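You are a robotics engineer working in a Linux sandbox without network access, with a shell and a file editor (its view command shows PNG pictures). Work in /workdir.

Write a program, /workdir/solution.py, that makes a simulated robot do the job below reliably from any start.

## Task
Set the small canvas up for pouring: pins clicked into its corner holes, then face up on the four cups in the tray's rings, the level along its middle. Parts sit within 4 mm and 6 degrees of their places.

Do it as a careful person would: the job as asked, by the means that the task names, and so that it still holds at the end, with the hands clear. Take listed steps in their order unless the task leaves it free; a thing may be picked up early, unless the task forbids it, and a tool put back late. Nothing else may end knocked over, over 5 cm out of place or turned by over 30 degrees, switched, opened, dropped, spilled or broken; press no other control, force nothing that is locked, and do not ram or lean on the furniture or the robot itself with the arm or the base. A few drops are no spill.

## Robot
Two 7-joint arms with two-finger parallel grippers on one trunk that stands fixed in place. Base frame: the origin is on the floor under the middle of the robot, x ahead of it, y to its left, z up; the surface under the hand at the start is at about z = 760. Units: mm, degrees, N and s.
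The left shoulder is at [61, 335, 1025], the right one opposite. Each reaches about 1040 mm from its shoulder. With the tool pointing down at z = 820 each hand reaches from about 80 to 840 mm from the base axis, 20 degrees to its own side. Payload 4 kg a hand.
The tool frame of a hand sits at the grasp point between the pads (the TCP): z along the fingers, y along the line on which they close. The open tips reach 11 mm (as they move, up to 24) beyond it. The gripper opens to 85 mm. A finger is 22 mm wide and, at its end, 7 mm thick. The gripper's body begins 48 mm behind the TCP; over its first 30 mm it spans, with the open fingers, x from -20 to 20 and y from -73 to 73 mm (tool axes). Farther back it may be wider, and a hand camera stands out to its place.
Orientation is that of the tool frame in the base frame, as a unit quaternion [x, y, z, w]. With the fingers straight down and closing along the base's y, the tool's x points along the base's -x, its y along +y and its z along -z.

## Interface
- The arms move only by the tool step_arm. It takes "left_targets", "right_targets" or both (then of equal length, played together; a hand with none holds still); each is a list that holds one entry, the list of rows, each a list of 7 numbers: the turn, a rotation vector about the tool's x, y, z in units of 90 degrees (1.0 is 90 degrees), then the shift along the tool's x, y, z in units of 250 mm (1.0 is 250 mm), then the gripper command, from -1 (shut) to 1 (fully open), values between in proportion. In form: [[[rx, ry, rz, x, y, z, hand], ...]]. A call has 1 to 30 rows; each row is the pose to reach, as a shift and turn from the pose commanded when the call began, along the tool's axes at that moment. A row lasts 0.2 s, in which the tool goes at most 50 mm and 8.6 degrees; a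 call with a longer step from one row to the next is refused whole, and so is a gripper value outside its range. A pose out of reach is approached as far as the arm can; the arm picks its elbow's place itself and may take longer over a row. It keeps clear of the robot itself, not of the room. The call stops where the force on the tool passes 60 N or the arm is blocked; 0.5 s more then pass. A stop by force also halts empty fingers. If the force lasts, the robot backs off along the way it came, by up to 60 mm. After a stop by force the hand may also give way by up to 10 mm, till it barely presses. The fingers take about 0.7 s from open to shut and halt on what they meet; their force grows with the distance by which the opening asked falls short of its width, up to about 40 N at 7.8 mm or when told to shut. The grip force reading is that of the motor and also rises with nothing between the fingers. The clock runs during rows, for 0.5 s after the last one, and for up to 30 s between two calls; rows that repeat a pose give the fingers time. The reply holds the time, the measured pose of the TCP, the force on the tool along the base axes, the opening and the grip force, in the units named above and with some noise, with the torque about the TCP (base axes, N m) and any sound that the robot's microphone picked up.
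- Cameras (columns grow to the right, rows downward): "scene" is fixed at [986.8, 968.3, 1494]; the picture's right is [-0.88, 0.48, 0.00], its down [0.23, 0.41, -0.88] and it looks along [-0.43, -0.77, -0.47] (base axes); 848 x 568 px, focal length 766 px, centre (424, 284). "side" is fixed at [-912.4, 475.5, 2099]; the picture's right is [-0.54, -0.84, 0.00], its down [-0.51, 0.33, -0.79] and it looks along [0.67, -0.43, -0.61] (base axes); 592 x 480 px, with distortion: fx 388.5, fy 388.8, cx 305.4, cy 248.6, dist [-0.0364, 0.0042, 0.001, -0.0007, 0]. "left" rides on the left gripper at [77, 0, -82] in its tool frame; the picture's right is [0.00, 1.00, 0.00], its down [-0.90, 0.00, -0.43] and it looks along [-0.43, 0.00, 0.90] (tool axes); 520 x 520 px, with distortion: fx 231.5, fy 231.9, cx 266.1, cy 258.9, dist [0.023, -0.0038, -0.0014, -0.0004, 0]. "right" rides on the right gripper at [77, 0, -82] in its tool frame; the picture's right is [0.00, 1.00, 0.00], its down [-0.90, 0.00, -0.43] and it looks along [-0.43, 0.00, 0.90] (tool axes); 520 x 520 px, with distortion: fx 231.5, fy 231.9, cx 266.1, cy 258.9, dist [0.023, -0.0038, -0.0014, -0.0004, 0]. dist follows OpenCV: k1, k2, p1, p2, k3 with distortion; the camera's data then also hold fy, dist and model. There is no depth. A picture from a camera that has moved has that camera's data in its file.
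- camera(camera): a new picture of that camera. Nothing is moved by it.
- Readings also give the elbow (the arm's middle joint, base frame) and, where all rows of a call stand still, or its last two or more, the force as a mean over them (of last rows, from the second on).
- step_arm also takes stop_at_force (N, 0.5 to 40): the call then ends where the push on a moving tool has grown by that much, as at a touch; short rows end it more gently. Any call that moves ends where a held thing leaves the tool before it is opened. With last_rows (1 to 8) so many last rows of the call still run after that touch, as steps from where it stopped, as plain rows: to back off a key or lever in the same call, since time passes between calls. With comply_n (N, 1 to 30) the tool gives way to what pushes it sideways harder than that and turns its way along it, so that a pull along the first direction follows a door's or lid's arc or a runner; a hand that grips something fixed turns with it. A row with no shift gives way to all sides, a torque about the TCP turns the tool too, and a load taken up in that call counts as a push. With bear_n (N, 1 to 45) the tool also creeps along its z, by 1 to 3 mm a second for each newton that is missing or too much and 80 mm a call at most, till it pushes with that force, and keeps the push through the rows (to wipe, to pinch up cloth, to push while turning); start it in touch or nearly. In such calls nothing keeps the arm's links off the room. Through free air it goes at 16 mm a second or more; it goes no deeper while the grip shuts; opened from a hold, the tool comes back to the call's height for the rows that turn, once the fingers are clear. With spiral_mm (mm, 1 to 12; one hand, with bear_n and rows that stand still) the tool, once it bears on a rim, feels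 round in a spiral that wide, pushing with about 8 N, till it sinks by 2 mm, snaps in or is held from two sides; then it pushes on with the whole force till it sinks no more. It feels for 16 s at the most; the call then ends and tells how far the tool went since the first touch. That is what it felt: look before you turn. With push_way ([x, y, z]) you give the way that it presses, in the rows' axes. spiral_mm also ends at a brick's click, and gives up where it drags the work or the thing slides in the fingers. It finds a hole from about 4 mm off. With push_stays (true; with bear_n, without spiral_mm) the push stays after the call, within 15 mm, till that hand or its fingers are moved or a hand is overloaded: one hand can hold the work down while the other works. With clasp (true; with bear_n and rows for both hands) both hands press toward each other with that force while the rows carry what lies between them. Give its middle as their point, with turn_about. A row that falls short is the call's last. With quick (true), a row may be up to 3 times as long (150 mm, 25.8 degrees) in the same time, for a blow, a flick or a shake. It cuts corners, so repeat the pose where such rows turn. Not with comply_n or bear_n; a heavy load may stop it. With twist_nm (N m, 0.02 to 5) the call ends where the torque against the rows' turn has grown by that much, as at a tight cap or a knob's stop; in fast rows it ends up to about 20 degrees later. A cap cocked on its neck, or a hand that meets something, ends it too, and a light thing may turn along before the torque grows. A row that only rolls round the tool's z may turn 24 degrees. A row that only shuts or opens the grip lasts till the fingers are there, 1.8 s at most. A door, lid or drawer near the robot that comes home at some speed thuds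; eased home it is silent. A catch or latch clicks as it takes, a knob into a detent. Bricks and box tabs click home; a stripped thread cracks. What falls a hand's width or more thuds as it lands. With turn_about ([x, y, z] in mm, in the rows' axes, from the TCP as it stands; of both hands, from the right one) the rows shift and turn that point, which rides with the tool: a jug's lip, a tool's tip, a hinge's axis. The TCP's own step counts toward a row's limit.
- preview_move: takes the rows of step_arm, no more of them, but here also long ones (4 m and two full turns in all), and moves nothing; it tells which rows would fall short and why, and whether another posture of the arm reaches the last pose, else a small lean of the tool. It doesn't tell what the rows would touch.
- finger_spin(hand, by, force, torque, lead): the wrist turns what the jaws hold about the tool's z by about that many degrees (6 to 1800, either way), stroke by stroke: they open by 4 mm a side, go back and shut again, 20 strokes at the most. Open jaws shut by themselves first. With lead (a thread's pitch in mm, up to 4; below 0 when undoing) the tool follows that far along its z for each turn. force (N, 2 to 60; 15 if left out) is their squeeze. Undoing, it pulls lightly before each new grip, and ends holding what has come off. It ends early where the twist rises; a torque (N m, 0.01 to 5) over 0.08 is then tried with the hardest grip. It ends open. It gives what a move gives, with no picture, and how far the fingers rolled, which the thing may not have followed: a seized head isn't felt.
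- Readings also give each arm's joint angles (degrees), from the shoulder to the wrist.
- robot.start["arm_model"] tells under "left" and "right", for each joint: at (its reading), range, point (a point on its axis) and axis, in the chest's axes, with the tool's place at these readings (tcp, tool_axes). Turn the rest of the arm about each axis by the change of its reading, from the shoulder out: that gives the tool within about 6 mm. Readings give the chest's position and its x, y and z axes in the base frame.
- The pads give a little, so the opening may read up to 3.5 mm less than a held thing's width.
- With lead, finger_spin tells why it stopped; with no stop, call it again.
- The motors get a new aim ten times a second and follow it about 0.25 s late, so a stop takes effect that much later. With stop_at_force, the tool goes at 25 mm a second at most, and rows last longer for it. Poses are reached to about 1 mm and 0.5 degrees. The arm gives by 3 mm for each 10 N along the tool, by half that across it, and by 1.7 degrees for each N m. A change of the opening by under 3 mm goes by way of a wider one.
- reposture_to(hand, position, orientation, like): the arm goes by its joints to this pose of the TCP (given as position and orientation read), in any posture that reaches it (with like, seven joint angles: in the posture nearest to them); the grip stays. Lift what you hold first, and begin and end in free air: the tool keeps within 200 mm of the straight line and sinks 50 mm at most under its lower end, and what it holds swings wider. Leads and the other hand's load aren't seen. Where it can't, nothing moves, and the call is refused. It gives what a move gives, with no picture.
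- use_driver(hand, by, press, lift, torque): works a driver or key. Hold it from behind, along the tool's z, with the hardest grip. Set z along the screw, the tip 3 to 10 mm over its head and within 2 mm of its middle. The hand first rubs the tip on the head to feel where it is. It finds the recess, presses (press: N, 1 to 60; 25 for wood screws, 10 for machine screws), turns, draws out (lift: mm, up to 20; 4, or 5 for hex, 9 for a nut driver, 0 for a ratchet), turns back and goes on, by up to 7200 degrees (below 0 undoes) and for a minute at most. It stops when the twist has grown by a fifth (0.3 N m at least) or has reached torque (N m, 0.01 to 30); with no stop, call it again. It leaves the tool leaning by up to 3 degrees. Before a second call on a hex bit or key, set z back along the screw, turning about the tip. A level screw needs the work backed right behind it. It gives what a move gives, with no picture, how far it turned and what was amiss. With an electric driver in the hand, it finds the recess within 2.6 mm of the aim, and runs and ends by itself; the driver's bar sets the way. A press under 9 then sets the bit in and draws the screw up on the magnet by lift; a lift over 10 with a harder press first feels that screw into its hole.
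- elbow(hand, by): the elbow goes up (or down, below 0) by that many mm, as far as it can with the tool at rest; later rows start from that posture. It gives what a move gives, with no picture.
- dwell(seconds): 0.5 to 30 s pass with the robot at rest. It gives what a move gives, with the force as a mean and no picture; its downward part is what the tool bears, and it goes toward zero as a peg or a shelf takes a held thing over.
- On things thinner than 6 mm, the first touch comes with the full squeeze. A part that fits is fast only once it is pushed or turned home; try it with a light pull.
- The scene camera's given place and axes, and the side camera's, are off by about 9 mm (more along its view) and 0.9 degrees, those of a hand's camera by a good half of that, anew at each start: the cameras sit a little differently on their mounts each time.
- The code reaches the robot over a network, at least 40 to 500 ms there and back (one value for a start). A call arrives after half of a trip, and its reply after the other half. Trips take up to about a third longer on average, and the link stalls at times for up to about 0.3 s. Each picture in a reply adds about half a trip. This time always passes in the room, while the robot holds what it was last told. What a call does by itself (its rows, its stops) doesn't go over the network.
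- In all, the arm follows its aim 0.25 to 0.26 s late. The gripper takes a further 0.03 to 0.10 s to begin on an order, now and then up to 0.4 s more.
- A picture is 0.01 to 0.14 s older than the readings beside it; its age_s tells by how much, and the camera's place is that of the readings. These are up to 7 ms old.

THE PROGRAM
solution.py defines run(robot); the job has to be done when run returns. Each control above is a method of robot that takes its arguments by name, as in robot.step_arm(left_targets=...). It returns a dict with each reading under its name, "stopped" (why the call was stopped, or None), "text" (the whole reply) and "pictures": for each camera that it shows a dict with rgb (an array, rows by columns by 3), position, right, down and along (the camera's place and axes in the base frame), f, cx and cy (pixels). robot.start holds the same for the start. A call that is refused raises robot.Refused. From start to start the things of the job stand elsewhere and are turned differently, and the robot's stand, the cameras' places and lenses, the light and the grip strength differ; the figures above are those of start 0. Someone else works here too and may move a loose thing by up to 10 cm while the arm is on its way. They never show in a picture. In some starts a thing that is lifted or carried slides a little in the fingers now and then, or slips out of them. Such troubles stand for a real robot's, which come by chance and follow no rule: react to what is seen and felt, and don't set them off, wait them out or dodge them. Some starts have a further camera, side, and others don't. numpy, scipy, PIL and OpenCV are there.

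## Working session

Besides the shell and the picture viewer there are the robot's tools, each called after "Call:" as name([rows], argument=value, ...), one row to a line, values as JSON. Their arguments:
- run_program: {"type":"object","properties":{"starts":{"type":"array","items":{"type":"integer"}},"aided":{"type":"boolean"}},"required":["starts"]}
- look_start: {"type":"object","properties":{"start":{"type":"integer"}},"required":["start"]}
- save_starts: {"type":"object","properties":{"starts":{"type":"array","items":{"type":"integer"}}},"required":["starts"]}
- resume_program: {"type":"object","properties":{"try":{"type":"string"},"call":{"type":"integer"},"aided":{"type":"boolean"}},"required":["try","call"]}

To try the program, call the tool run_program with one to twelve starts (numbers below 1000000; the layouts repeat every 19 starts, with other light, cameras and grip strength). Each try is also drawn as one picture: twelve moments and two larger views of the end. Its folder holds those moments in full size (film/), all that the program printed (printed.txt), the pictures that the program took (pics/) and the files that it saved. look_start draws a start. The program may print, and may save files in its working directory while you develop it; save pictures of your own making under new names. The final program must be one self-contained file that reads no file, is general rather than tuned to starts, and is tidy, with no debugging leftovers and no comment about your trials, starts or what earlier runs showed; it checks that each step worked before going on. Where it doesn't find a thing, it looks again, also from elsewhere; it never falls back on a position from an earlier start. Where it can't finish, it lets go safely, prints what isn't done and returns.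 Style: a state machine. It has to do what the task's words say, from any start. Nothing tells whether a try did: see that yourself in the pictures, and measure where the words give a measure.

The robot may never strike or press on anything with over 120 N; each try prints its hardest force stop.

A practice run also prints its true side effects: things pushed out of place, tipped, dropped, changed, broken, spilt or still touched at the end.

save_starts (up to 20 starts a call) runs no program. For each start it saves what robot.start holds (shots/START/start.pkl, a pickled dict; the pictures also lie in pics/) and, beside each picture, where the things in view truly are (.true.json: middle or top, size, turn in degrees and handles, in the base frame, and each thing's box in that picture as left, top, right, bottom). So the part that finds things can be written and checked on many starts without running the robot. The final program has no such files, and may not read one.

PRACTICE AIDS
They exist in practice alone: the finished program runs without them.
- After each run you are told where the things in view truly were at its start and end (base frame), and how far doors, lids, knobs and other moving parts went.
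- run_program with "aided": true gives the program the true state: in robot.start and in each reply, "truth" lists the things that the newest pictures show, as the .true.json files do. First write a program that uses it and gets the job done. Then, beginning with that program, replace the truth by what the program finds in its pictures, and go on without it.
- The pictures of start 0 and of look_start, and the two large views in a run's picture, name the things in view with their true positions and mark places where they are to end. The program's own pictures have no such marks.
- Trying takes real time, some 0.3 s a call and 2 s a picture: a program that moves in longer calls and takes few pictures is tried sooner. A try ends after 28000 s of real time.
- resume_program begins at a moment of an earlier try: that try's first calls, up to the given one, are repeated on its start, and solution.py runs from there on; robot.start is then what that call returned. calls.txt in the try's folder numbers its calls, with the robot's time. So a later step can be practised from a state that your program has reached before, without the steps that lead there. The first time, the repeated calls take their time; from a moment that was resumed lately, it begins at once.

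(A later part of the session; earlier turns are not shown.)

```bash
cd /workdir && ls && wc -l src/* && cat solution.py && cat harness.py && cat cfg.py && cat lib.py
```

```text
__pycache__
cal0.pkl
cfg.py
dev.py
ed.py
ev.py
harness.py
lg.sh
lib.py
mont.py
mount0.pkl
mounts.pkl
pics
runs
rv.py
shots
solution.py
src
st.sh
start0
t1.py
t10.py
t11.py
t12.py
t13.py
t14.py
t15.py
t16.py
t17.py
t18.py
t19.py
t2.py
t20.py
t21.py
t22.py
t23.py
t24.py
t25.py
t26.py
t27.py
t28.py
t29.py
t3.py
t30.py
t31.py
t32.py
t33.py
t34.py
t35.py
t36.py
t3b.py
t4.py
t5.py
t6.py
t7.py
t8.py
t9.py
v
   11 src/00_head.py
  101 src/a_geom.py
   83 src/b_kin.py
   76 src/c_room.py
  164 src/d_view.py
  120 src/e_fit.py
  153 src/f_things.py
  131 src/g_pin.py
  200 src/h_arm.py
  116 src/i_scene.py
  125 src/j_grips.py
  643 src/k_job.py
 1923 total
import sys; sys.path.insert(0,'/workdir')
import harness
def run(robot): harness.play(robot)
"""Dev only: runs the job with logging, snapshots for resume, and optional hooks from cfg.py."""
from dev import *
import lib,traceback,copy,importlib,builtins
def fmt(P):
    if P is None: return 'None'
    if isinstance(P,Pose): return '<%.1f %.1f %.1f y%.1f e%.1f z%.1f>'%(*P.p,P.yaw,np.degrees(np.arcsin(np.clip(P.R[2,0],-1,1))),angle_between(P.R[:,2],UP))
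    if isinstance(P,(list,tuple)): return '['+' '.join(fmt(x) for x in P)+']'
    if isinstance(P,(float,np.floating)): return '%.2f'%P
    return str(P)
def snapshot(job):
    rb=job.rig.robot; rd=job.rig.reading; job.rig.robot=None; job.rig.reading={k:v for k,v in rd.items() if k not in('pictures','truth')}
    b=pickle.dumps(job); job.rig.robot=rb; job.rig.reading=rd; return b
def play(robot):
    import cfg
    s=int(os.getcwd().split('start')[-1].split('_')[0]); job=None; base=0
    if robot.start.get('t',1)>0.5:
        snaps={}
        for f in sorted(glob.glob(f'/workdir/runs/*_start{s}*/states.pkl')): 
            for n,(t,b) in pickle.load(open(f,'rb')).items():
                if n==cfg.CALL and (not cfg.TRY or cfg.TRY in f): snaps[f]=b
        job=pickle.loads(snaps[sorted(snaps)[-1]]); base=getattr(cfg,'BASE',0) or cfg.CALL
    px=Proxy(robot,base)
    if job is None: job=Job(px)
    else: job.rig.robot=px
    depth=[0]
    def spy(owner,name,label=None):
        f=getattr(owner,name)
        def g(*a,**k):
            depth[0]+=1
            try: r=f(*a,**k)
            finally: depth[0]-=1
            if not depth[0]: px.note('   >',name,getattr(a[0],'__name__','') if a else '',('from '+fmt(a[1])) if len(a)>1 and isinstance(a[1],Pose) else '',fmt(r))
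            return r
        setattr(owner,name,g)
    for n in [n for n in dir(lib) if n.startswith(('find_','fit','refit'))]: spy(lib,n)
    spy(PinOutlines,'fit')
    if not hasattr(Arm,'look0'): Arm.look0=Arm.look
    def look(a):
        v=Arm.look0(a); tr=px.pics[-1].get('truth')
        for b in job.arms:
            if tr and b.held:
                P=b.pose@b.hold; c=P.out([6,0,0]) if b.held=='pin' else P.p
                ts=[t for t in tr if t['name'].endswith(b.held) and np.linalg.norm(t['centre']-c)<60]
                if ts:
                    t=min(ts,key=lambda t:np.linalg.norm(t['centre']-c)); px.note('   T held',b.held,'err(own axes)',P.R.T@(t['centre']-c),'true yaw/tilt',t['yaw'],t['tilt'],'mine',fmt(P))
        return v
    Arm.look=look
    lib.print=lambda *a:(px.note('!!',*a),builtins.print(px.n,*a))
    states={}; t0=time.time()
    if hasattr(cfg,'before'): cfg.before(job,px,s)
    while job.state is not State.DONE:
        states[px.n]=(job.state.name,snapshot(job)); pickle.dump(states,open('states.pkl','wb'))
        px.tag=job.state.name; px.note('==',px.n,job.state.name,'real %.0f'%(time.time()-t0))
        if hasattr(cfg,'stop') and cfg.stop(job,px,s) or px.n>750 or time.time()-t0>1800: break
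        try: job.advance()
        except Exception: px.note(traceback.format_exc()); builtins.print(traceback.format_exc()[-500:]); break
    if hasattr(cfg,'after'): cfg.after(job,px,s)
    px.note('== END',px.n); builtins.print('calls',px.n,'setbacks',job.setbacks,'real %.0f'%(time.time()-t0))
CALL=0; TRY=''
def stop(job,px,s): return False
import glob,os,pickle,json,time
for _f in sorted(glob.glob('/workdir/src/*.py')):
    exec(compile(open(_f).read(),_f,'exec'))
np.set_printoptions(precision=2,suppress=True,linewidth=200)
def start(s): return pickle.load(open(f'/workdir/shots/{s}/start.pkl','rb'))
def truth(s):
    seen={}
    for f in glob.glob(f'/workdir/shots/{s}/pics/*.true.json'):
        for t in json.load(open(f))['things']: seen[(t['name'],tuple(t['centre']))]=t
    return [seen[k] for k in sorted(seen)]
```

```bash
cd /workdir && cat src/00_head.py src/a_geom.py src/b_kin.py src/c_room.py
```

```text
from collections import Counter
from dataclasses import dataclass, replace
from enum import Enum, auto
from functools import cached_property, lru_cache
from itertools import product

import cv2
import numpy as np
from scipy import ndimage
from scipy.spatial.transform import Rotation

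# ---------------------------------------------------------------- geometry

UP = np.array([0.0, 0.0, 1.0])


def unit(v):
    v = np.asarray(v, float)
    return v / np.maximum(np.linalg.norm(v, axis=-1, keepdims=True), 1e-12)


def turn(axis, degrees):
    """Rotation matrices about one axis, by one angle or an array of them."""
    return Rotation.from_rotvec(np.multiply.outer(np.radians(degrees), unit(axis))).as_matrix()


def rot_y(degrees):
    return turn([0, 1, 0], degrees)


def rot_z(degrees):
    return turn(UP, degrees)


def rotvec(matrix):
    """Rotation vector in degrees."""
    return Rotation.from_matrix(matrix).as_rotvec(degrees=True)


def heading(degrees):
    a = np.radians(degrees)
    return np.stack([np.cos(a), np.sin(a), np.zeros_like(a)], -1)


def azimuth(v):
    return float(np.degrees(np.arctan2(v[1], v[0])))


def wrap(degrees, period=360.0):
    return (degrees + period / 2) % period - period / 2


def angle_between(a, b):
    return float(np.degrees(np.arccos(np.clip(unit(a) @ unit(b), -1, 1))))


def align(a, b):
    """The smallest rotation that takes direction a to direction b."""
    return Rotation.align_vectors([unit(b)], [unit(a)])[0].as_matrix()


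def hand_down(yaw, lean=0.0):
    """Tool axes with the camera on the side of `yaw`; a positive lean lifts the camera's side."""
    return rot_z(yaw) @ np.diag([1.0, -1.0, -1.0]) @ rot_y(lean)


class Pose:
    """A rigid frame: place p and axes R (columns)."""

    def __init__(self, p=(0, 0, 0), R=None):
        self.p = np.array(p, float)
        self.R = np.eye(3) if R is None else np.array(R, float)

    def __matmul__(self, other):
        return Pose(self.p + self.R @ other.p, self.R @ other.R)

    def inv(self):
        return Pose(-self.R.T @ self.p, self.R.T)

    def out(self, points):
        """Own coordinates to outer ones."""
        return np.asarray(points, float) @ self.R.T + self.p

    def into(self, points):
        return (np.asarray(points, float) - self.p) @ self.R

    def shifted(self, by):
        return Pose(self.p + by, self.R)

    def raised(self, height):
        return self.shifted(height * UP)

    def back(self, distance):
        return self.shifted(-distance * self.R[:, 2])

    def nudged(self, x):
        """Shifted (mm) and turned (degrees) in its own axes by the six numbers x."""
        return self @ Pose(x[:3], Rotation.from_rotvec(x[3:], degrees=True).as_matrix())

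    def gap(self, other):
        """Distance in mm and angle in degrees."""
        return np.linalg.norm(self.p - other.p), np.linalg.norm(rotvec(self.R.T @ other.R))

    def toward(self, other, share):
        w = rotvec(self.R.T @ other.R) * share
        return Pose(self.p + share * (other.p - self.p), self.R @ Rotation.from_rotvec(w, degrees=True).as_matrix())

    @property
    def yaw(self):
        return azimuth(self.R[:, 0])


# ---------------------------------------------------------------- kinematics

class Kinematics:
    """One arm as a ball shoulder, a hinged elbow and a ball wrist."""

    SWIVELS = np.arange(-30.0, 31.0, 7.5)

    def __init__(self, model, chest):
        self.chest = chest
        self.at = np.array(model["at"], float)
        self.low, self.high = np.array(model["range"], float).T
        self.points = np.array(model["point"], float)
        self.axes = unit(model["axis"])
        self.tool = Pose(model["tcp"], Rotation.from_matrix(np.array(model["tool_axes"]).T).as_matrix())
        links = self._links(np.zeros(7))
        points = np.array([link.out(p) for link, p in zip(links, self.points)])
        axes = np.array([link.R @ a for link, a in zip(links, self.axes)])
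        straight = links[-1] @ self.tool
        self.signs = np.sign(axes[np.arange(7), [2, 1, 2, 1, 2, 1, 2]])
        self.shoulder = np.append(points[0, :2], points[1, 2])
        self.upper, self.fore = points[3, 2] - points[1, 2], points[5, 2] - points[3, 2]
        self.hand_length = straight.p[2] - points[5, 2]
        self.straight_axes = straight.R

    def _links(self, q):
        frame, links = Pose(), []
        for point, axis, by in zip(self.points, self.axes, q - self.at):
            R = turn(axis, by)
            frame = frame @ Pose(point - R @ point, R)
            links.append(frame)
        return links

    def forward(self, q):
        return self.chest @ self._links(q)[-1] @ self.tool

    def postures(self, pose):
        """Joint angles that reach the pose, one set for each swivel of the elbow."""
        pose = self.chest.inv() @ pose
        span = pose.p - self.hand_length * pose.R[:, 2] - self.shoulder
        length = np.linalg.norm(span)
        if not abs(self.upper - self.fore) < length < self.upper + self.fore - 8:
            return None
        way = span / length
        rise = unit(UP - way[2] * way)
        swivel = np.radians(self.SWIVELS)[:, None]
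        out = np.cos(swivel) * rise + np.sin(swivel) * np.cross(way, rise)
        along = (self.upper ** 2 - self.fore ** 2 + length ** 2) / (2 * length)
        upper = unit(along * way + np.sqrt(self.upper ** 2 - along ** 2) * out)
        fore = unit(span - self.upper * upper)
        hinge = unit(np.cross(upper, fore))
        bend = np.degrees(np.arccos(np.clip((upper * fore).sum(1), -1, 1)))
        shoulder = self._zyz(np.stack([np.cross(hinge, upper), hinge, upper], -1))
        shoulder = np.where(np.abs(shoulder[:, 2:]) > 90, shoulder * [1, -1, 1] + [180, 0, 180], shoulder)
        forearm = np.stack([np.cross(hinge, fore), hinge, fore], -1)
        wrist = self._zyz(forearm.transpose(0, 2, 1) @ pose.R @ self.straight_axes.T)
        return wrap(np.c_[shoulder, bend, wrist] * self.signs)

    @staticmethod
    def _zyz(R):
        return np.degrees(np.c_[np.arctan2(R[:, 1, 2], R[:, 0, 2]), np.arccos(np.clip(R[:, 2, 2], -1, 1)),
                                np.arctan2(R[:, 2, 1], -R[:, 2, 0])])

    def margins(self, q):
        """Degrees left to the nearest end of a joint, or to a wrist that is too straight."""
        return np.minimum(np.minimum(q - self.low, self.high - q).min(-1), q[..., 5] - 10)

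    def plan(self, poses):
        """The best posture in which to run through the poses: how easy it is, and its joint angles at each.

        The robot picks its elbow's place itself, so the ease falls if any place of it straightens the wrist.
        """
        sets = [self.postures(pose) for pose in poses]
        if any(q is None for q in sets):
            return -np.inf, None
        sets = np.array(sets)
        margins = self.margins(sets).min(0)
        smooth = np.abs(np.diff(sets, axis=0)).max((0, 2), initial=0) < 150
        ease = np.where((margins > 5) & smooth, np.minimum(margins, 30) - 0.4 * np.abs(self.SWIVELS), -np.inf)
        ease -= 2.5 * max(0.0, 20 - sets[..., 5].min())
        best = int(np.argmax(ease))
        return (ease[best], sets[:, best]) if np.isfinite(ease[best]) else (-np.inf, None)


# ---------------------------------------------------------------- room to move

TABLE_Z, BOARD_Z = 760.0, 768.0
OPEN = 85.0


def grid(*axes):
    return np.stack(np.meshgrid(*axes, indexing="ij"), -1).reshape(-1, len(axes)).astype(float)


def tip_reach(opening):
    """How far the fingertips stand out beyond the TCP."""
    return float(np.interp(opening, [0, 18, 30, 45, 65, 85], [23.9, 24.2, 23.3, 21.8, 17.6, 11.0]))


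def finger_points(opening):
    """Points on the skin of the finger on the tool's +y side."""
    tip, inner = tip_reach(opening), opening / 2
    return np.vstack([grid(np.array([-1, -0.35, 0.35, 1]) * half, [inner, inner + thick], [tip - depth])
                      for depth, half, thick in ((0, 11, 7), (6, 11, 8), (11, 11, 12), (22, 11, 13), (33, 14, 17),
                                                 (45, 17, 31))]
                     + [grid([-19, 0, 19], [inner / 2, 64 + opening / 9], [-58, -75])])


@lru_cache(maxsize=None)
def hand_points(opening):
    """Points on the skin of hand and wrist, in the tool's frame."""
    side = [finger_points(opening), grid([-20, 0, 20], [0, 20], [-48]),
            grid([-56, -32], [0, 16], [-83, -120]), grid([64, 88], [0, 14], [-83]), grid([100], [0, 14], [-104]),
            grid([60, 85], [0, 25, 48], [-140, -172])]
    round_side = heading(np.arange(0, 181, 30.0))
    side += [radius * round_side + [0, 0, z] for z, radius in ((-103, 38), (-165, 40), (-230, 46), (-320, 55))]
    side = np.vstack(side)
    return np.vstack([side, side * [1, -1, 1]])


class Block:
    """An upright prism that stands on the table: a rectangle (half sizes) grown by a radius, solid or just a wall."""

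    def __init__(self, centre, yaw, half, top, radius=0.0, wall=None):
        self.frame, self.half = Pose([*centre[:2], top], rot_z(yaw)), np.array(half, float)
        self.radius, self.wall, self.extent = radius, wall, np.hypot(*half) + radius

    def across(self, points):
        """Distance from the ground plan; below 0 inside."""
        across = self._outside(np.abs(self.frame.into(points)[..., :2]) - self.half) - self.radius
        return across if self.wall is None else np.maximum(across, -across - self.wall)

    def distance(self, points):
        return self._outside(np.stack([self.across(points), points[..., 2] - self.frame.p[2]], -1))

    @staticmethod
    def _outside(excess):
        return np.linalg.norm(np.maximum(excess, 0), axis=-1) + np.minimum(excess.max(-1), 0)


def distances(blocks, points):
    """How far each point is from the table or the nearest block, up to 40 mm."""
    least = np.minimum(points[..., 2] - TABLE_Z, 40.0)
    for block in blocks:
        offset = points - block.frame.p
        near = (offset[..., 2] < 40) & (np.hypot(offset[..., 0], offset[..., 1]) < block.extent + 40)
        if near.any():
            least[near] = np.minimum(least[near], block.distance(points[near]))
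    return least


def clearance(blocks, points):
    return distances(blocks, points).min()


def hand_room(blocks, poses, openings):
    """The room left round the hand in each pose; the farther a part is from the fingertips, the more it needs."""
    skins = np.array([hand_points(round(opening)) for opening in openings])
    points = np.array([pose.out(skin) for pose, skin in zip(poses, skins)])
    return (distances(blocks, points) - 0.07 * np.maximum(15 - skins[..., 2], 0)).min(1)
```

```bash
cd /workdir && cat src/d_view.py src/e_fit.py
```

```text
# ---------------------------------------------------------------- pictures

CAMERA_PLACE = np.array([77.0, 0.0, -81.0])
CAMERA_AXES = Rotation.from_matrix(np.array([[0, 1, 0], [-0.9026, 0, -0.4304], [-0.4304, 0, 0.9026]]).T).as_matrix()


def sample(image, pixels):
    pixels = np.asarray(pixels)
    return ndimage.map_coordinates(image, [pixels[..., 1], pixels[..., 0]], order=1, mode="nearest")


def ramp(values, zero, one):
    return np.clip((values - zero) / (one - zero), 0, 1)


def peak_offset(left, middle, right):
    """Where a parabola through three evenly spaced values has its top."""
    return np.clip(0.5 * (left - right) / np.minimum(left - 2 * middle + right, -1e-6), -1, 1)


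class View:
    """One picture of a hand camera. `mount` holds that camera's six corrections and is shared."""

    def __init__(self, picture, tcp, mount, opening):
        self.rgb = np.asarray(picture["rgb"])
        axes = np.array([picture["right"], picture["down"], picture["along"]], float).T
        self.tool = Pose(tcp, Rotation.from_matrix(axes).as_matrix() @ CAMERA_AXES.T)
        self.mount = mount
        self.focal = np.array([picture["f"], picture.get("fy", picture["f"])], float)
        self.centre = np.array([picture["cx"], picture["cy"]], float)
        self.dist = np.array(picture.get("dist", np.zeros(5)), float)
        self.size = np.array(self.rgb.shape[1::-1])
        self.tone, self.colour = lru_cache(self._tone), lru_cache(self._colour)
        self.open_sight, finger = np.ones(self.rgb.shape[:2], np.float32), finger_points(opening)
        for part in (finger, finger * [1, -1, 1], grid([-20, 20], [-45, 45], [-46, -80])):
            self.hide(self.tool.out(part))

    @property
    def eye(self):
        return self.tool @ Pose(CAMERA_PLACE, CAMERA_AXES).nudged(self.mount)

    def project(self, points):
        c = self.eye.into(points)
        depth = np.maximum(c[..., 2], 1.0)
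        x, y = np.clip(c[..., 0] / depth, -1.8, 1.8), np.clip(c[..., 1] / depth, -1.8, 1.8)
        k1, k2, p1, p2, k3 = self.dist
        r2 = x * x + y * y
        radial = 1 + r2 * (k1 + r2 * (k2 + r2 * k3))
        u = x * radial + 2 * p1 * x * y + p2 * (r2 + 2 * x * x)
        v = y * radial + 2 * p2 * x * y + p1 * (r2 + 2 * y * y)
        return np.stack([u, v], -1) * self.focal + self.centre

    def rays(self, pixels):
        """Lines of sight in the base frame."""
        if len(pixels) == 0:
            return np.zeros((0, 3))
        xy = cv2.undistortPoints(((pixels - self.centre) / self.focal)[:, None], np.eye(3), self.dist)[:, 0]
        return unit(np.c_[xy, np.ones(len(xy))]) @ self.eye.R.T

    def inside(self, pixels, border=3):
        return ((pixels >= border) & (pixels < self.size - 1 - border)).all(-1)

    def sees(self, pixels):
        """Which pixels lie in the picture and are not hidden."""
        return self.inside(pixels) & (sample(self.open_sight, pixels) > 0.9)

    def hide(self, corners):
        """From now on, don't heed the part of the picture that a convex body covers."""
        hull = cv2.convexHull(np.round(self.project(corners)).astype(np.int32))
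        cv2.fillConvexPoly(self.open_sight, hull, 0.0)
        cv2.polylines(self.open_sight, [hull], True, 0.0, 5)

    @cached_property
    def planes(self):
        return cv2.GaussianBlur(self.rgb.astype(np.float32), (0, 0), 0.7).transpose(2, 0, 1).copy()

    @property
    def tints(self):
        """Warmth (how far red leads over blue), and hue from 0 (red) to 1 (yellow)."""
        r, g, b = self.planes
        return (r - b) / (r + 20), (g - b) / np.maximum(r - b, 1)

    def _tone(self, name):
        """A grey picture in which things of one colour stand out bright."""
        r, g, b = self.planes
        return {"white": lambda: r, "dark": lambda: -g, "warm": lambda: r - b, "wood": lambda: -b, "blue": lambda: -r,
                "red": lambda: r - g, "yellow": lambda: 200 * (g - b) / (g + b + 60)}[name]()

    def _colour(self, name):
        """From 0 to 1, how surely each pixel has that colour."""
        warmth, hue = self.tints
        r, g, b = self.planes
        return {"orange": lambda: ramp(warmth, 0.1, 0.3) * ramp(hue, 0.05, 0.12) * ramp(hue, 0.62, 0.5),
                "wood": lambda: ramp(warmth, 0.1, 0.3) * ramp(hue, 0.3, 0.45) * ramp(warmth, 0.7, 0.6),
                "yellow": lambda: ramp(warmth, 0.22, 0.36) * ramp(hue, 0.62, 0.72) * ramp(warmth + hue, 1.1, 1.25),
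                "green": lambda: ramp((g - b) / (g + 20), 0.3, 0.45) * ramp((g - r) / (g + 20), 0.0, 0.08),
                "blue": lambda: ramp(warmth, -0.12, -0.25),
                "red": lambda: ramp((r - g) / (r + 20), 0.26, 0.4) * ramp(warmth, 0.2, 0.3) * ramp(hue, 0.18, 0.1),
                }[name]()

    @cached_property
    def red_outline(self):
        """Pixels on the rims of red things, moved to where the red falls off most steeply."""
        mask = (self.colour("red") > 0.5).astype(np.uint8)
        contours = cv2.findContours(mask, cv2.RETR_EXTERNAL, cv2.CHAIN_APPROX_NONE)[0]
        points = np.vstack([np.zeros((0, 2))] + [c[:, 0] for c in contours if len(c) > 14])
        points = points[self.inside(points, 4)]
        soft = cv2.GaussianBlur(mask.astype(np.float32), (0, 0), 1.2)
        normals = -unit(np.stack([sample(g, points) for g in np.gradient(soft)[::-1]], -1))
        steps = np.arange(-3.0, 3.6, 0.5)
        values = sample(self.tone("red"), points[:, None] + steps[:, None] * normals[:, None])
        fall = values[:, :-2] - values[:, 2:]
        best = fall[:, 1:-1].argmax(1) + 1
        left, middle, right = (fall[np.arange(len(best)), best + i] for i in (-1, 0, 1))
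        shift = steps[best + 1] + 0.5 * peak_offset(left, middle, right)
        return (points + shift[:, None] * normals)[(middle >= np.maximum(left, right)) & (middle > 6)]


class Chart:
    """Pictures laid onto one level plane and seen from above."""

    CELL = 2.5

    def __init__(self, views, z, centre=(620, 0), half=(340, 660)):
        xs, ys = (np.arange(c - h, c + h, self.CELL) for c, h in zip(centre, half))
        self.places = grid(xs, ys, [z]).reshape(len(xs), len(ys), 3)
        self.views = views
        self.pixels = [view.project(self.places).astype(np.float32) for view in views]
        self.seen = [view.sees(pixels) for view, pixels in zip(views, self.pixels)]

    def layers(self, picture_of):
        return [cv2.remap(picture_of(view), pixels, None, cv2.INTER_LINEAR)
                for view, pixels in zip(self.views, self.pixels)]

    def mean(self, layers):
        total = np.sum([layer * seen for layer, seen in zip(layers, self.seen)], 0)
        return (total / np.maximum(np.sum(self.seen, 0), 1)).astype(np.float32)

    def colour(self, name):
        return self.mean(self.layers(lambda view: view.colour(name)))

    def peaks(self, image, least):
        """Places where the image is brightest in its neighbourhood, the brightest first."""
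        tops = (image == ndimage.maximum_filter(image, 9)) & (image > least)
        return self.places[tops][np.argsort(-image[tops])]

    def stencil(self, radius):
        steps = np.arange(-(radius // self.CELL), radius // self.CELL + 1) * self.CELL
        return grid(steps, steps, [0]).reshape(len(steps), len(steps), 3)

    def match(self, image, pattern, radius, yaws):
        """Where and how turned the image is bright on a pattern's first area and dark on its second."""
        stencil, best = self.stencil(radius), (-np.inf, None)
        for yaw in yaws:
            own = np.abs(stencil @ rot_z(yaw))
            bright, dark = pattern(own[..., 0], own[..., 1])
            kernel = (bright / bright.sum() - dark / dark.sum()).astype(np.float32)
            score = cv2.filter2D(image, -1, kernel, borderType=cv2.BORDER_CONSTANT)
            cell = np.unravel_index(score.argmax(), score.shape)
            if score[cell] > best[0]:
                best = float(score[cell]), Pose(self.places[cell], rot_z(yaw))
        return best


# ---------------------------------------------------------------- fitting shapes to pictures

# A shape is a function of the eye's place in the shape's frame. It lists the edges in sight as
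# (tone, edge), where an edge holds points, their tangents and points on the tone's bright side.

def circle(centre, radius, count, outward=True):
    ring = heading(np.arange(count) * 360 / count)
    return np.array([centre + radius * ring, np.cross(UP, ring), centre + (radius - 2 * outward + 1) * ring])


def line(a, b, bright, spacing=6.0):
    a, b = np.array(a, float), np.array(b, float)
    count = max(2, int(np.linalg.norm(b - a) / spacing))
    points = a + np.linspace(0.5, count - 0.5, count)[:, None] / count * (b - a)
    return np.array([points, 0 * points + unit(b - a), points + unit(bright)])


def rectangle(half_x, half_y, z, spacing=6.0, outward=True):
    corners = np.array([[1, 1, 1], [-1, 1, 1], [-1, -1, 1], [1, -1, 1]]) * [half_x, half_y, z]
    return np.hstack([line(a, b, np.cross(UP, b - a) * (2 * outward - 1), spacing)
                      for a, b in zip(corners, np.roll(corners, -1, 0))])


def box_outline(half, eye, spacing=6.0, ends=True):
    """The edges of a box that border its faces in sight; without `ends` its x faces don't count."""
    half, edges = np.array(half, float), []
    for i, j, k in ((0, 1, 2), (1, 2, 0), (2, 0, 1)):
        for sj, sk in ((1, 1), (1, -1), (-1, 1), (-1, -1)):
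            facing = [sign * eye[axis] > half[axis] and (ends or axis > 0) for axis, sign in ((j, sj), (k, sk))]
            if facing[0] != facing[1]:
                along, sides = np.eye(3)[i] * half[i], (np.eye(3)[j] * sj, np.eye(3)[k] * sk)
                middle = (sides[0] + sides[1]) * half
                edges.append(line(middle - along, middle + along, -sides[int(facing[0])], spacing))
    return np.hstack(edges) if edges else np.zeros((3, 0, 3))


def trace(view, shape, pose, reach):
    """Look up to `reach` pixels across each edge. Gives the points, normals, pixels found and their weights."""
    found = []
    steps = np.arange(-reach - 1, reach + 1.1, 0.5)
    for tone, (points, tangents, bright) in shape(pose.into(view.eye.p)):
        pixels, ahead, inner = (view.project(pose.out(p)) for p in (points, points + 0.5 * tangents, bright))
        normals = unit(ahead - pixels)[:, ::-1] * [1, -1]
        normals *= np.where((normals * (pixels - inner)).sum(1, keepdims=True) < 0, -1, 1)
        seen = view.sees(pixels - 2 * normals) & view.sees(pixels + 2 * normals)
        points, pixels, normals = points[seen], pixels[seen], normals[seen]
        values = sample(view.tone(tone), pixels[:, None] + steps[:, None] * normals[:, None])
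        fall = values[:, :-2] - values[:, 2:]
        inner_fall = fall[:, 1:-1]
        peaks = np.where((inner_fall >= fall[:, :-2]) & (inner_fall >= fall[:, 2:]), np.maximum(inner_fall, 0), 0)
        best = (np.sqrt(peaks) * np.exp(-0.6 * (steps[2:-2] / reach) ** 2)).argmax(1)
        index = np.arange(len(best))
        shift = steps[best + 2] + 0.5 * peak_offset(*(fall[index, best + i] for i in range(3)))
        found.append((points, normals, pixels + shift[:, None] * normals, ramp(peaks[index, best], 3, 12)))
    return [np.concatenate(part) for part in zip(*found)]


def fit(shape, guess, views, slack, reaches=(8, 4, 2, 2), mount=None):
    """The pose near the guess that lays the shape's edges on those in the pictures, and the share of them that hold.

    `slack` tells how far the guess may be off, in mm and degrees along its own axes.
    A camera's `mount` that is given is corrected too.
    """
    slack = np.concatenate([slack, [] if mount is None else [6, 6, 6, 0.7, 0.7, 0.7]])
    free = np.flatnonzero(slack)

    def posed(x):
        change = np.zeros(len(slack))
        change[free] = x * slack[free]
        if mount is not None:
            mount[:] = change[6:]
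        return guess.nudged(change[:6])

    def misses(x):
        pose = posed(x)
        return np.concatenate([((view.project(pose.out(points)) - pixels) * normals).sum(1)
                               for view, (points, normals, pixels, _) in zip(views, traces)])

    x = np.zeros(len(free))
    if mount is not None:
        x[-6:] = mount / slack[-6:]
    for reach in reaches:
        traces = [trace(view, shape, posed(x), reach) for view in views]
        weights = np.concatenate([t[3] for t in traces])
        if len(weights) < 12:
            return guess, 0.0
        x = robust_solve(lambda x: misses(x) * weights, x, reach / 5)
    return posed(x), float(np.mean((np.abs(misses(x)) < 0.9) * weights))


def best_of(fits):
    """Of several (pose, merit) pairs, the one with the most merit."""
    return max(fits, key=lambda pair: pair[1], default=(None, 0.0))


def refit(shape, guess, views, slack, good=0.85):
    """Fit with an ever wider search, until the shape holds well."""
    fits = []
    for reaches in ((2.5, 2), (5, 3, 2), (9, 5, 3, 2), (16, 9, 5, 3, 2)):
        fits.append(fit(shape, guess, views, slack, reaches))
        if fits[-1][1] >= good:
            break
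    return best_of(fits)


def robust_solve(residuals, x, scale, rounds=8):
    """Least squares that gives little heed to residuals beyond `scale`; x is expected within about 1 of zero."""
    for _ in range(rounds):
        now = residuals(x)
        slopes = np.array([(residuals(x + 1e-3 * e) - now) / 1e-3 for e in np.eye(len(x))]).T
        change = np.zeros(len(x))
        for _ in range(6):
            heed = slopes.T / (1 + ((now + slopes @ change) / scale) ** 2)
            change = -np.linalg.solve(heed @ slopes + np.eye(len(x)), heed @ now + x)
        x = x + change
        if np.abs(slopes @ change).max() < 0.05:
            break
    return x
```

```bash
cd /workdir && cat src/f_things.py src/g_pin.py
```

```text
# ---------------------------------------------------------------- the things of the job

# Each thing has its frame at its middle, x along its length and z up as it normally stands.
CORNERS = grid([-85.5, 85.5], [-60, 60], [0])          # of the tray's rings and of the canvas's holes
BOARD, TRAY, CORK = np.array([380, 165, 4.0]), np.array([140, 112.5, 8.0]), np.array([95, 20, 8.0])
CANVAS, LEVEL = np.array([101.5, 76, 9.0]), np.array([75, 9, 15.0])
BAR, BORDER = 32.0, 8.0                                # widths of the canvas's frame and of the cloth on its back
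FLOOR_Z, RING_Z, RING_RADIUS = 772.0, 774.3, 32.6      # the tray's floor and its rings
CUP_HALF, CUP_TOP, CUP_RIM = 25.5, 20.5, 29.0
SEAT_Z = FLOOR_Z + 47.7                                # the sunken bottoms of the cups in the rings
FLAT = np.array([10, 10, 0, 0, 0, 5])                  # the slack of a thing that lies flat at a known height


def within(x, y, half, margin=0.0):
    return (x < half[0] + margin) & (y < half[1] + margin)


def tray_shape(eye):
    """The four rings, which are oval in section."""
    core, tangents, _ = np.hstack([circle(centre + (RING_Z - BOARD_Z - TRAY[2]) * UP, RING_RADIUS, 36)
                                   for centre in CORNERS])
    across = unit(np.cross(tangents, core - eye)) * [1.95, 1.95, 3.2]
    return [("warm", np.hstack([[core + side * across, tangents, core] for side in (1, -1)]))]


def board_shape(eye):
    return [("blue", box_outline(BOARD, eye, 12))]


def cork_shape(eye):
    return [("warm", box_outline(CORK, eye))]


def canvas_back_shape(eye):
    """The canvas with its z out of the back: the wood's border and the holes."""
    holes = [circle(corner + CANVAS[2] * UP, 2.3, 8) for corner in CORNERS]
    return [("wood", rectangle(CANVAS[0] - BORDER, CANVAS[1] - BORDER, CANVAS[2], 5)), ("dark", np.hstack(holes))]


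def corner_shape(corner):
    """The part of the canvas's back round one of its holes."""
    return lambda eye: [(tone, edge[:, np.linalg.norm(edge[0] - CORNERS[corner], axis=1) < 50])
                        for tone, edge in canvas_back_shape(eye)]


def canvas_face_shape(eye):
    return [("white", box_outline(CANVAS, eye))]


def cup_shape(eye):
    rim = circle((1 - CUP_HALF) * UP, CUP_RIM, 48)
    wall_in_sight = ((eye - rim[0]) * (rim[0] - rim[2] + 0.16 * UP)).sum(1) > 0
    return [("white", np.hstack([circle(CUP_HALF * UP, CUP_TOP, 40), rim[:, wall_in_sight]]))]


def level_shape(eye):
    edge = box_outline(LEVEL - [5, 0.6, 0.6], eye, 3.5, ends=False)
    return [("yellow", edge[:, (np.abs(edge[0, :, 0]) > 24) | (edge[0, :, 2] < 0)])]


def find_tray(views):
    def rings(x, y):
        off = np.abs(np.hypot(x - CORNERS[-1, 0], y - CORNERS[-1, 1]) - RING_RADIUS)
        return off < 4, (off > 8) & (off < 14)

    chart = Chart(views, RING_Z, half=(300, 400))
    score, guess = chart.match(chart.colour("orange"), rings, 155, range(0, 180, 3))
    return guess.raised(BOARD_Z + TRAY[2] - RING_Z) if score > 0.08 else None


def find_board(views):
    def rim(x, y):
        return within(x, y, BOARD) & ~within(x, y, BOARD, -20), within(x, y, BOARD, 20) & ~within(x, y, BOARD)

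    chart = Chart(views, BOARD_Z)
    score, guess = chart.match(chart.colour("blue"), rim, 440, range(70, 111, 2))
    return fit(board_shape, guess.raised(-BOARD[2]), views, FLAT)[0] if score > 0.3 else None


def find_canvas_back(views):
    """The canvas lying face down."""
    def frame(x, y):
        wood = within(x, y, CANVAS, -BORDER - 1) & ~within(x, y, CANVAS, -BAR + 1)
        cloth = within(x, y, CANVAS, 2) & ~within(x, y, CANVAS, -BORDER + 1) | within(x, y, CANVAS, -BAR - 10)
        return wood, cloth

    chart = Chart(views, BOARD_Z + 2 * CANVAS[2])
    score, guess = chart.match(chart.colour("wood"), frame, 132, range(0, 180, 4))
    pose, share = fit(canvas_back_shape, guess.raised(-CANVAS[2]), views, [8, 8, 0.3, 0.3, 0.3, 4])
    return pose if score > 0.3 and share > 0.45 else None


def find_canvas_face(views):
    """The canvas face up, standing on its pins on the cups or on the board."""
    def face(x, y):
        return within(x, y, CANVAS, -4), within(x, y, CANVAS, 22) & ~within(x, y, CANVAS, 4)

    fits = []
    for support in (SEAT_Z, BOARD_Z):
        chart = Chart(views, support + 2 * PIN_HALF + 2 * CANVAS[2], half=(260, 500))
        score, guess = chart.match(chart.mean(chart.layers(lambda view: view.tone("white"))), face, 160, range(0, 180, 4))
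        if score > 40:
            fits.append(refit(canvas_face_shape, Pose(guess.p - CANVAS[2] * UP, hand_down(guess.yaw)), views, [8, 8, 10, 8, 8, 4]))
    pose, share = best_of(fits)
    return pose if share > 0.5 else None


def find_cork(views, canvas):
    def bar(x, y):
        return within(x, y, CORK), within(x, y, CORK, 15) & ~within(x, y, CORK, 4)

    chart = Chart(views, BOARD_Z + 2 * CORK[2])
    wood = chart.colour("wood")
    if canvas is not None:
        wood[within(*np.abs(canvas.into(chart.places))[..., :2].transpose(2, 0, 1), CANVAS)] = 0
    score, guess = chart.match(wood, bar, 120, range(0, 180, 4))
    return fit(cork_shape, guess.raised(-CORK[2]), views, FLAT)[0] if score > 0.5 else None


def fit_cup(guess, views):
    return refit(cup_shape, guess, views, [4, 4, 3, 8, 8, 0])


def find_cups(views, **area):
    """Cups that stand upside down show as bright discs, in the same place from everywhere."""
    chart = Chart(views, BOARD_Z + 2 * CUP_HALF - 2, **area)
    slopes = [np.array(np.gradient(layer)) for layer in chart.layers(lambda view: view.tone("white"))]
    slopes = [slope / (np.linalg.norm(slope, axis=0) + 8) for slope in slopes]
    stencil = chart.stencil(28)
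    ring = np.exp(-((np.linalg.norm(stencil, axis=-1) - CUP_TOP) / 3) ** 2)
    score = sum(cv2.filter2D(chart.mean([slope[i] for slope in slopes]), -1,
                             (-unit(stencil)[..., i] * ring / ring.sum()).astype(np.float32)) for i in (0, 1))
    cups = [fit_cup(Pose(place).raised(-CUP_HALF), views) for place in chart.peaks(score, 0.27)[:9]]
    return sorted(cups, key=lambda cup: -cup[1])


def find_level(views, support, centre=(620, 0), **area):
    """The level, upright or on its side, and its merit. `support` gives the height of the surface under a place."""
    def bar(x, y):
        return within(x, y, [70, 11]), within(x, y, [90, 36]) & ~within(x, y, [76, 24])

    chart = Chart(views, support(np.array([*centre, 0])) + LEVEL[2], centre, **area)
    score, guess = chart.match(chart.colour("yellow"), bar, 100, range(0, 180, 4))
    vial, fits = grid(range(-16, 17, 4), [0], [9]), []
    for half, roll in ((LEVEL[2], 0), (LEVEL[1], 90), (LEVEL[1], -90)) if score > 0.22 else ():
        start = guess.nudged([0, 0, support(guess.p) + half - guess.p[2], roll, 0, 0])
        slack = [8, 6, 0.7, 0.3, 1.5, 2] if roll == 0 else [8, 0.7, 6, 0.3, 2, 1.5]
        pose, share = fit(level_shape, start, views, slack, (12, 6, 3, 2))
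        greens = [sample(view.colour("green"), view.project(pose.out(vial))).mean() for view in views]
        fits.append((pose, share + np.mean(sorted(greens)[-2:])))
    return best_of(fits)


# ---------------------------------------------------------------- pins

# A pin's head is three convex pieces, each given as (place along the axis, radius) in mm.
# A pin's x runs from the knob to the needle, and its frame sits in the middle of the head.
PIN_PIECES = [np.array(piece) for piece in (
    [(-13.1, 7.5), (-11.9, 8.2), (-9.7, 8.2), (-5.8, 5.7)],
    [(-6.8, 5.7), (8.8, 5.9)],
    [(7.9, 5.9), (11.2, 8.7), (12.8, 8.8)])]
PIN_HALF, PIN_TIP, PIN_RADIUS = 13.0, 25.0, 8.65
FAN = heading(np.arange(0, 360, 10.0))[:, :2]


def miss_round(origins, rays, centre, axis, pieces):
    """By how many mm each line of sight passes a solid of revolution (below 0: it goes through)."""
    offset = origins - centre
    cos = rays @ axis
    along = unit(axis - cos[:, None] * rays)
    u, v = (offset * along).sum(1), (offset * np.cross(rays, along)).sum(1)
    sin = np.sqrt(np.maximum(1 - cos ** 2, 0))[:, None]
    reach = u[:, None] * FAN[:, 0] + v[:, None] * FAN[:, 1]
    lengthwise, crosswise = sin * FAN[:, 0], np.hypot(cos[:, None] * FAN[:, 0], FAN[:, 1])
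    return np.min([(reach - np.max([s * lengthwise + r * crosswise for s, r in piece], 0)).max(1)
                   for piece in pieces], 0)


def pin_pose(centre, axis):
    """A pin's frame, with its y level."""
    axis = unit(axis)
    return Pose(centre, rot_z(azimuth(axis)) @ rot_y(-np.degrees(np.arcsin(axis[2]))))


class PinOutlines:
    """The outlines of red things round a place, gathered from several pictures."""

    def __init__(self, views, centre, radius=24.0):
        self.views, parts = [], [np.zeros((0, 7))]
        for view in views:
            eye = view.eye
            pixel_size = np.linalg.norm(centre - eye.p) / view.focal[0]
            rays = view.rays(view.red_outline)
            rays = rays[np.linalg.norm(np.cross(rays, centre - eye.p), axis=1) < radius]
            if len(rays) > 12:
                self.views.append(view)
                parts.append(np.c_[0 * rays + eye.p, rays, np.full(len(rays), pixel_size)])
        self.origins, self.rays, self.pixel_sizes = np.split(np.vstack(parts), [3, 6], 1)

    def misses(self, pose):
        return miss_round(self.origins, self.rays, pose.p, pose.R[:, 0], PIN_PIECES) / self.pixel_sizes[:, 0]

    def fit(self, guess, slack, scales=(2.0, 0.5)):
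        """The best pose near the guess, and how much of a pin's outline and colour is there (0 to about 1)."""
        if not self.views:
            return guess, 0.0
        spread, x = np.array(slack, float), np.zeros(6)
        for scale in scales:
            x = robust_solve(lambda x: self.misses(guess.nudged(x * spread)), x, scale, 6)
        pose = guess.nudged(x * spread)
        body = pose.out(grid([-10, -5, 0, 5, 10], [0], [0]))
        red = np.median([sample(view.colour("red"), view.project(body)).mean() for view in self.views])
        matched = np.exp(-(self.misses(pose) / 0.6) ** 2) @ self.pixel_sizes[:, 0]
        whole = sum(52 + 30 * np.linalg.norm(np.cross(unit(pose.p - view.eye.p), pose.R[:, 0])) for view in self.views)
        return pose, float(matched / whole * min(1.0, red / 0.8))


def held_pin_shape(eye):
    """A pin between the fingers. Seen from behind, its knob is red and its flange lies in shadow;
    seen from the side, only its two ends are lit."""
    def rim(place, radius):
        return circle(place * UP, radius, 40) @ rot_y(90).T

    if eye[0] > -0.7 * np.linalg.norm(eye):
        ends = [rim(-12.9, 7.8), rim(12.6, 8.8)]
        return [("red", np.hstack([end[:, (end[0] @ (eye * [0, 1, 1]) * (end[0, :, 0] - eye[0]) * end[0, :, 0] > 0)]
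                                   for end in ends]))]
    flange = rim(12.0, 8.8)
    at_knob = flange[0] + (eye - flange[0]) * 22.5 / (12.0 - eye[0])
    return [("red", rim(-11.3, 8.2)), ("dark", flange[:, np.hypot(*at_knob[:, 1:].T) > 9.0])]


def needle_evidence(pose, view):
    """How much a thin line stands out where the needle would be."""
    across = unit(np.cross(pose.R[:, 0], pose.p - view.eye.p))
    needle = pose.out(grid(np.arange(16.0, 23.5), [0], [0]))
    values = sample(view.planes[1], view.project(needle[:, None] + np.arange(-3.5, 3.6, 0.5)[:, None] * across))
    left, middle, right = values[:, :-8], values[:, 4:-4], values[:, 8:]
    ridge = np.abs(middle - (left + right) / 2) - np.abs(left - right) / 2
    return float(np.maximum(ridge.max(1), 0).mean())


def fit_pin(views, centre):
    """The pose of a loose pin round a place, however it lies, and its merit."""
    outlines = PinOutlines(views, centre)
    axes = [*heading(np.arange(0, 180, 45.0)), UP]
    rough, _ = best_of(outlines.fit(pin_pose(centre, axis), [6, 6, 6, 0, 20, 30], [2.0]) for axis in axes)
    fits = [outlines.fit(pin_pose(rough.p, way * rough.R[:, 0]), [3, 3, 3, 0, 10, 10], (1.0, 0.5)) for way in (1, -1)]
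    pose, merit = max(fits, key=lambda pair: pair[1] + 0.004 * sum(
        needle_evidence(pair[0], view) / len(outlines.views) for view in outlines.views))
    for support in (TABLE_Z, BOARD_Z, FLOOR_Z):
        if abs(pose.p[2] - PIN_RADIUS - support) < 2 and abs(pose.R[2, 0]) < 0.08:
            flat = pin_pose([*pose.p[:2], support + PIN_RADIUS], heading(pose.yaw) + 0.015 * UP)
            pose = outlines.fit(flat, [2, 2, 0, 0, 0, 5], [0.5])[0]
    return pin_pose(pose.p, pose.R[:, 0]), merit


def find_pins(views, may_lie, **area):
    """The pins that lie low over the table, at the places that `may_lie` allows."""
    chart = Chart(views, BOARD_Z + 7, **area)
    red, pins = chart.colour("red") * may_lie(chart.places), []
    for _ in range(9):
        spots = chart.peaks(cv2.GaussianBlur(red, (0, 0), 2.0), 0.4)
        if len(spots) == 0:
            break
        pin, merit = fit_pin(views, spots[0])
        red[np.linalg.norm(chart.places - spots[0], axis=-1) < 12] = 0
        if merit > 0.4 and pin.p[2] < BOARD_Z + 45 and all(pin.gap(other)[0] > 12 for other in pins):
            pins.append(pin)
            red[pin_block(pin).distance(chart.places) < 4] = 0
    return pins


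def pin_in_hole(views, hole):
    """The pose of the pin that stands in that hole, however deep; None if there is none."""
    start = pin_pose(hole + (PIN_HALF + 2) * UP, -UP)
    pin, merit = PinOutlines(views, start.p).fit(start, [5, 1.5, 1.5, 0, 6, 6], (2.0, 1.0, 0.5))
    foot = pin.p + (hole[2] - pin.p[2]) / pin.R[2, 0] * pin.R[:, 0]
    return pin if merit > 0.35 and np.linalg.norm(foot - hole) < 4 else None


def pin_block(pin):
    axis = pin.R[:, 0]
    return Block(pin.p, pin.yaw, [8 * np.hypot(*axis[:2]), 0], pin.p[2] + PIN_RADIUS + 9 * abs(axis[2]), PIN_RADIUS + 1)
```

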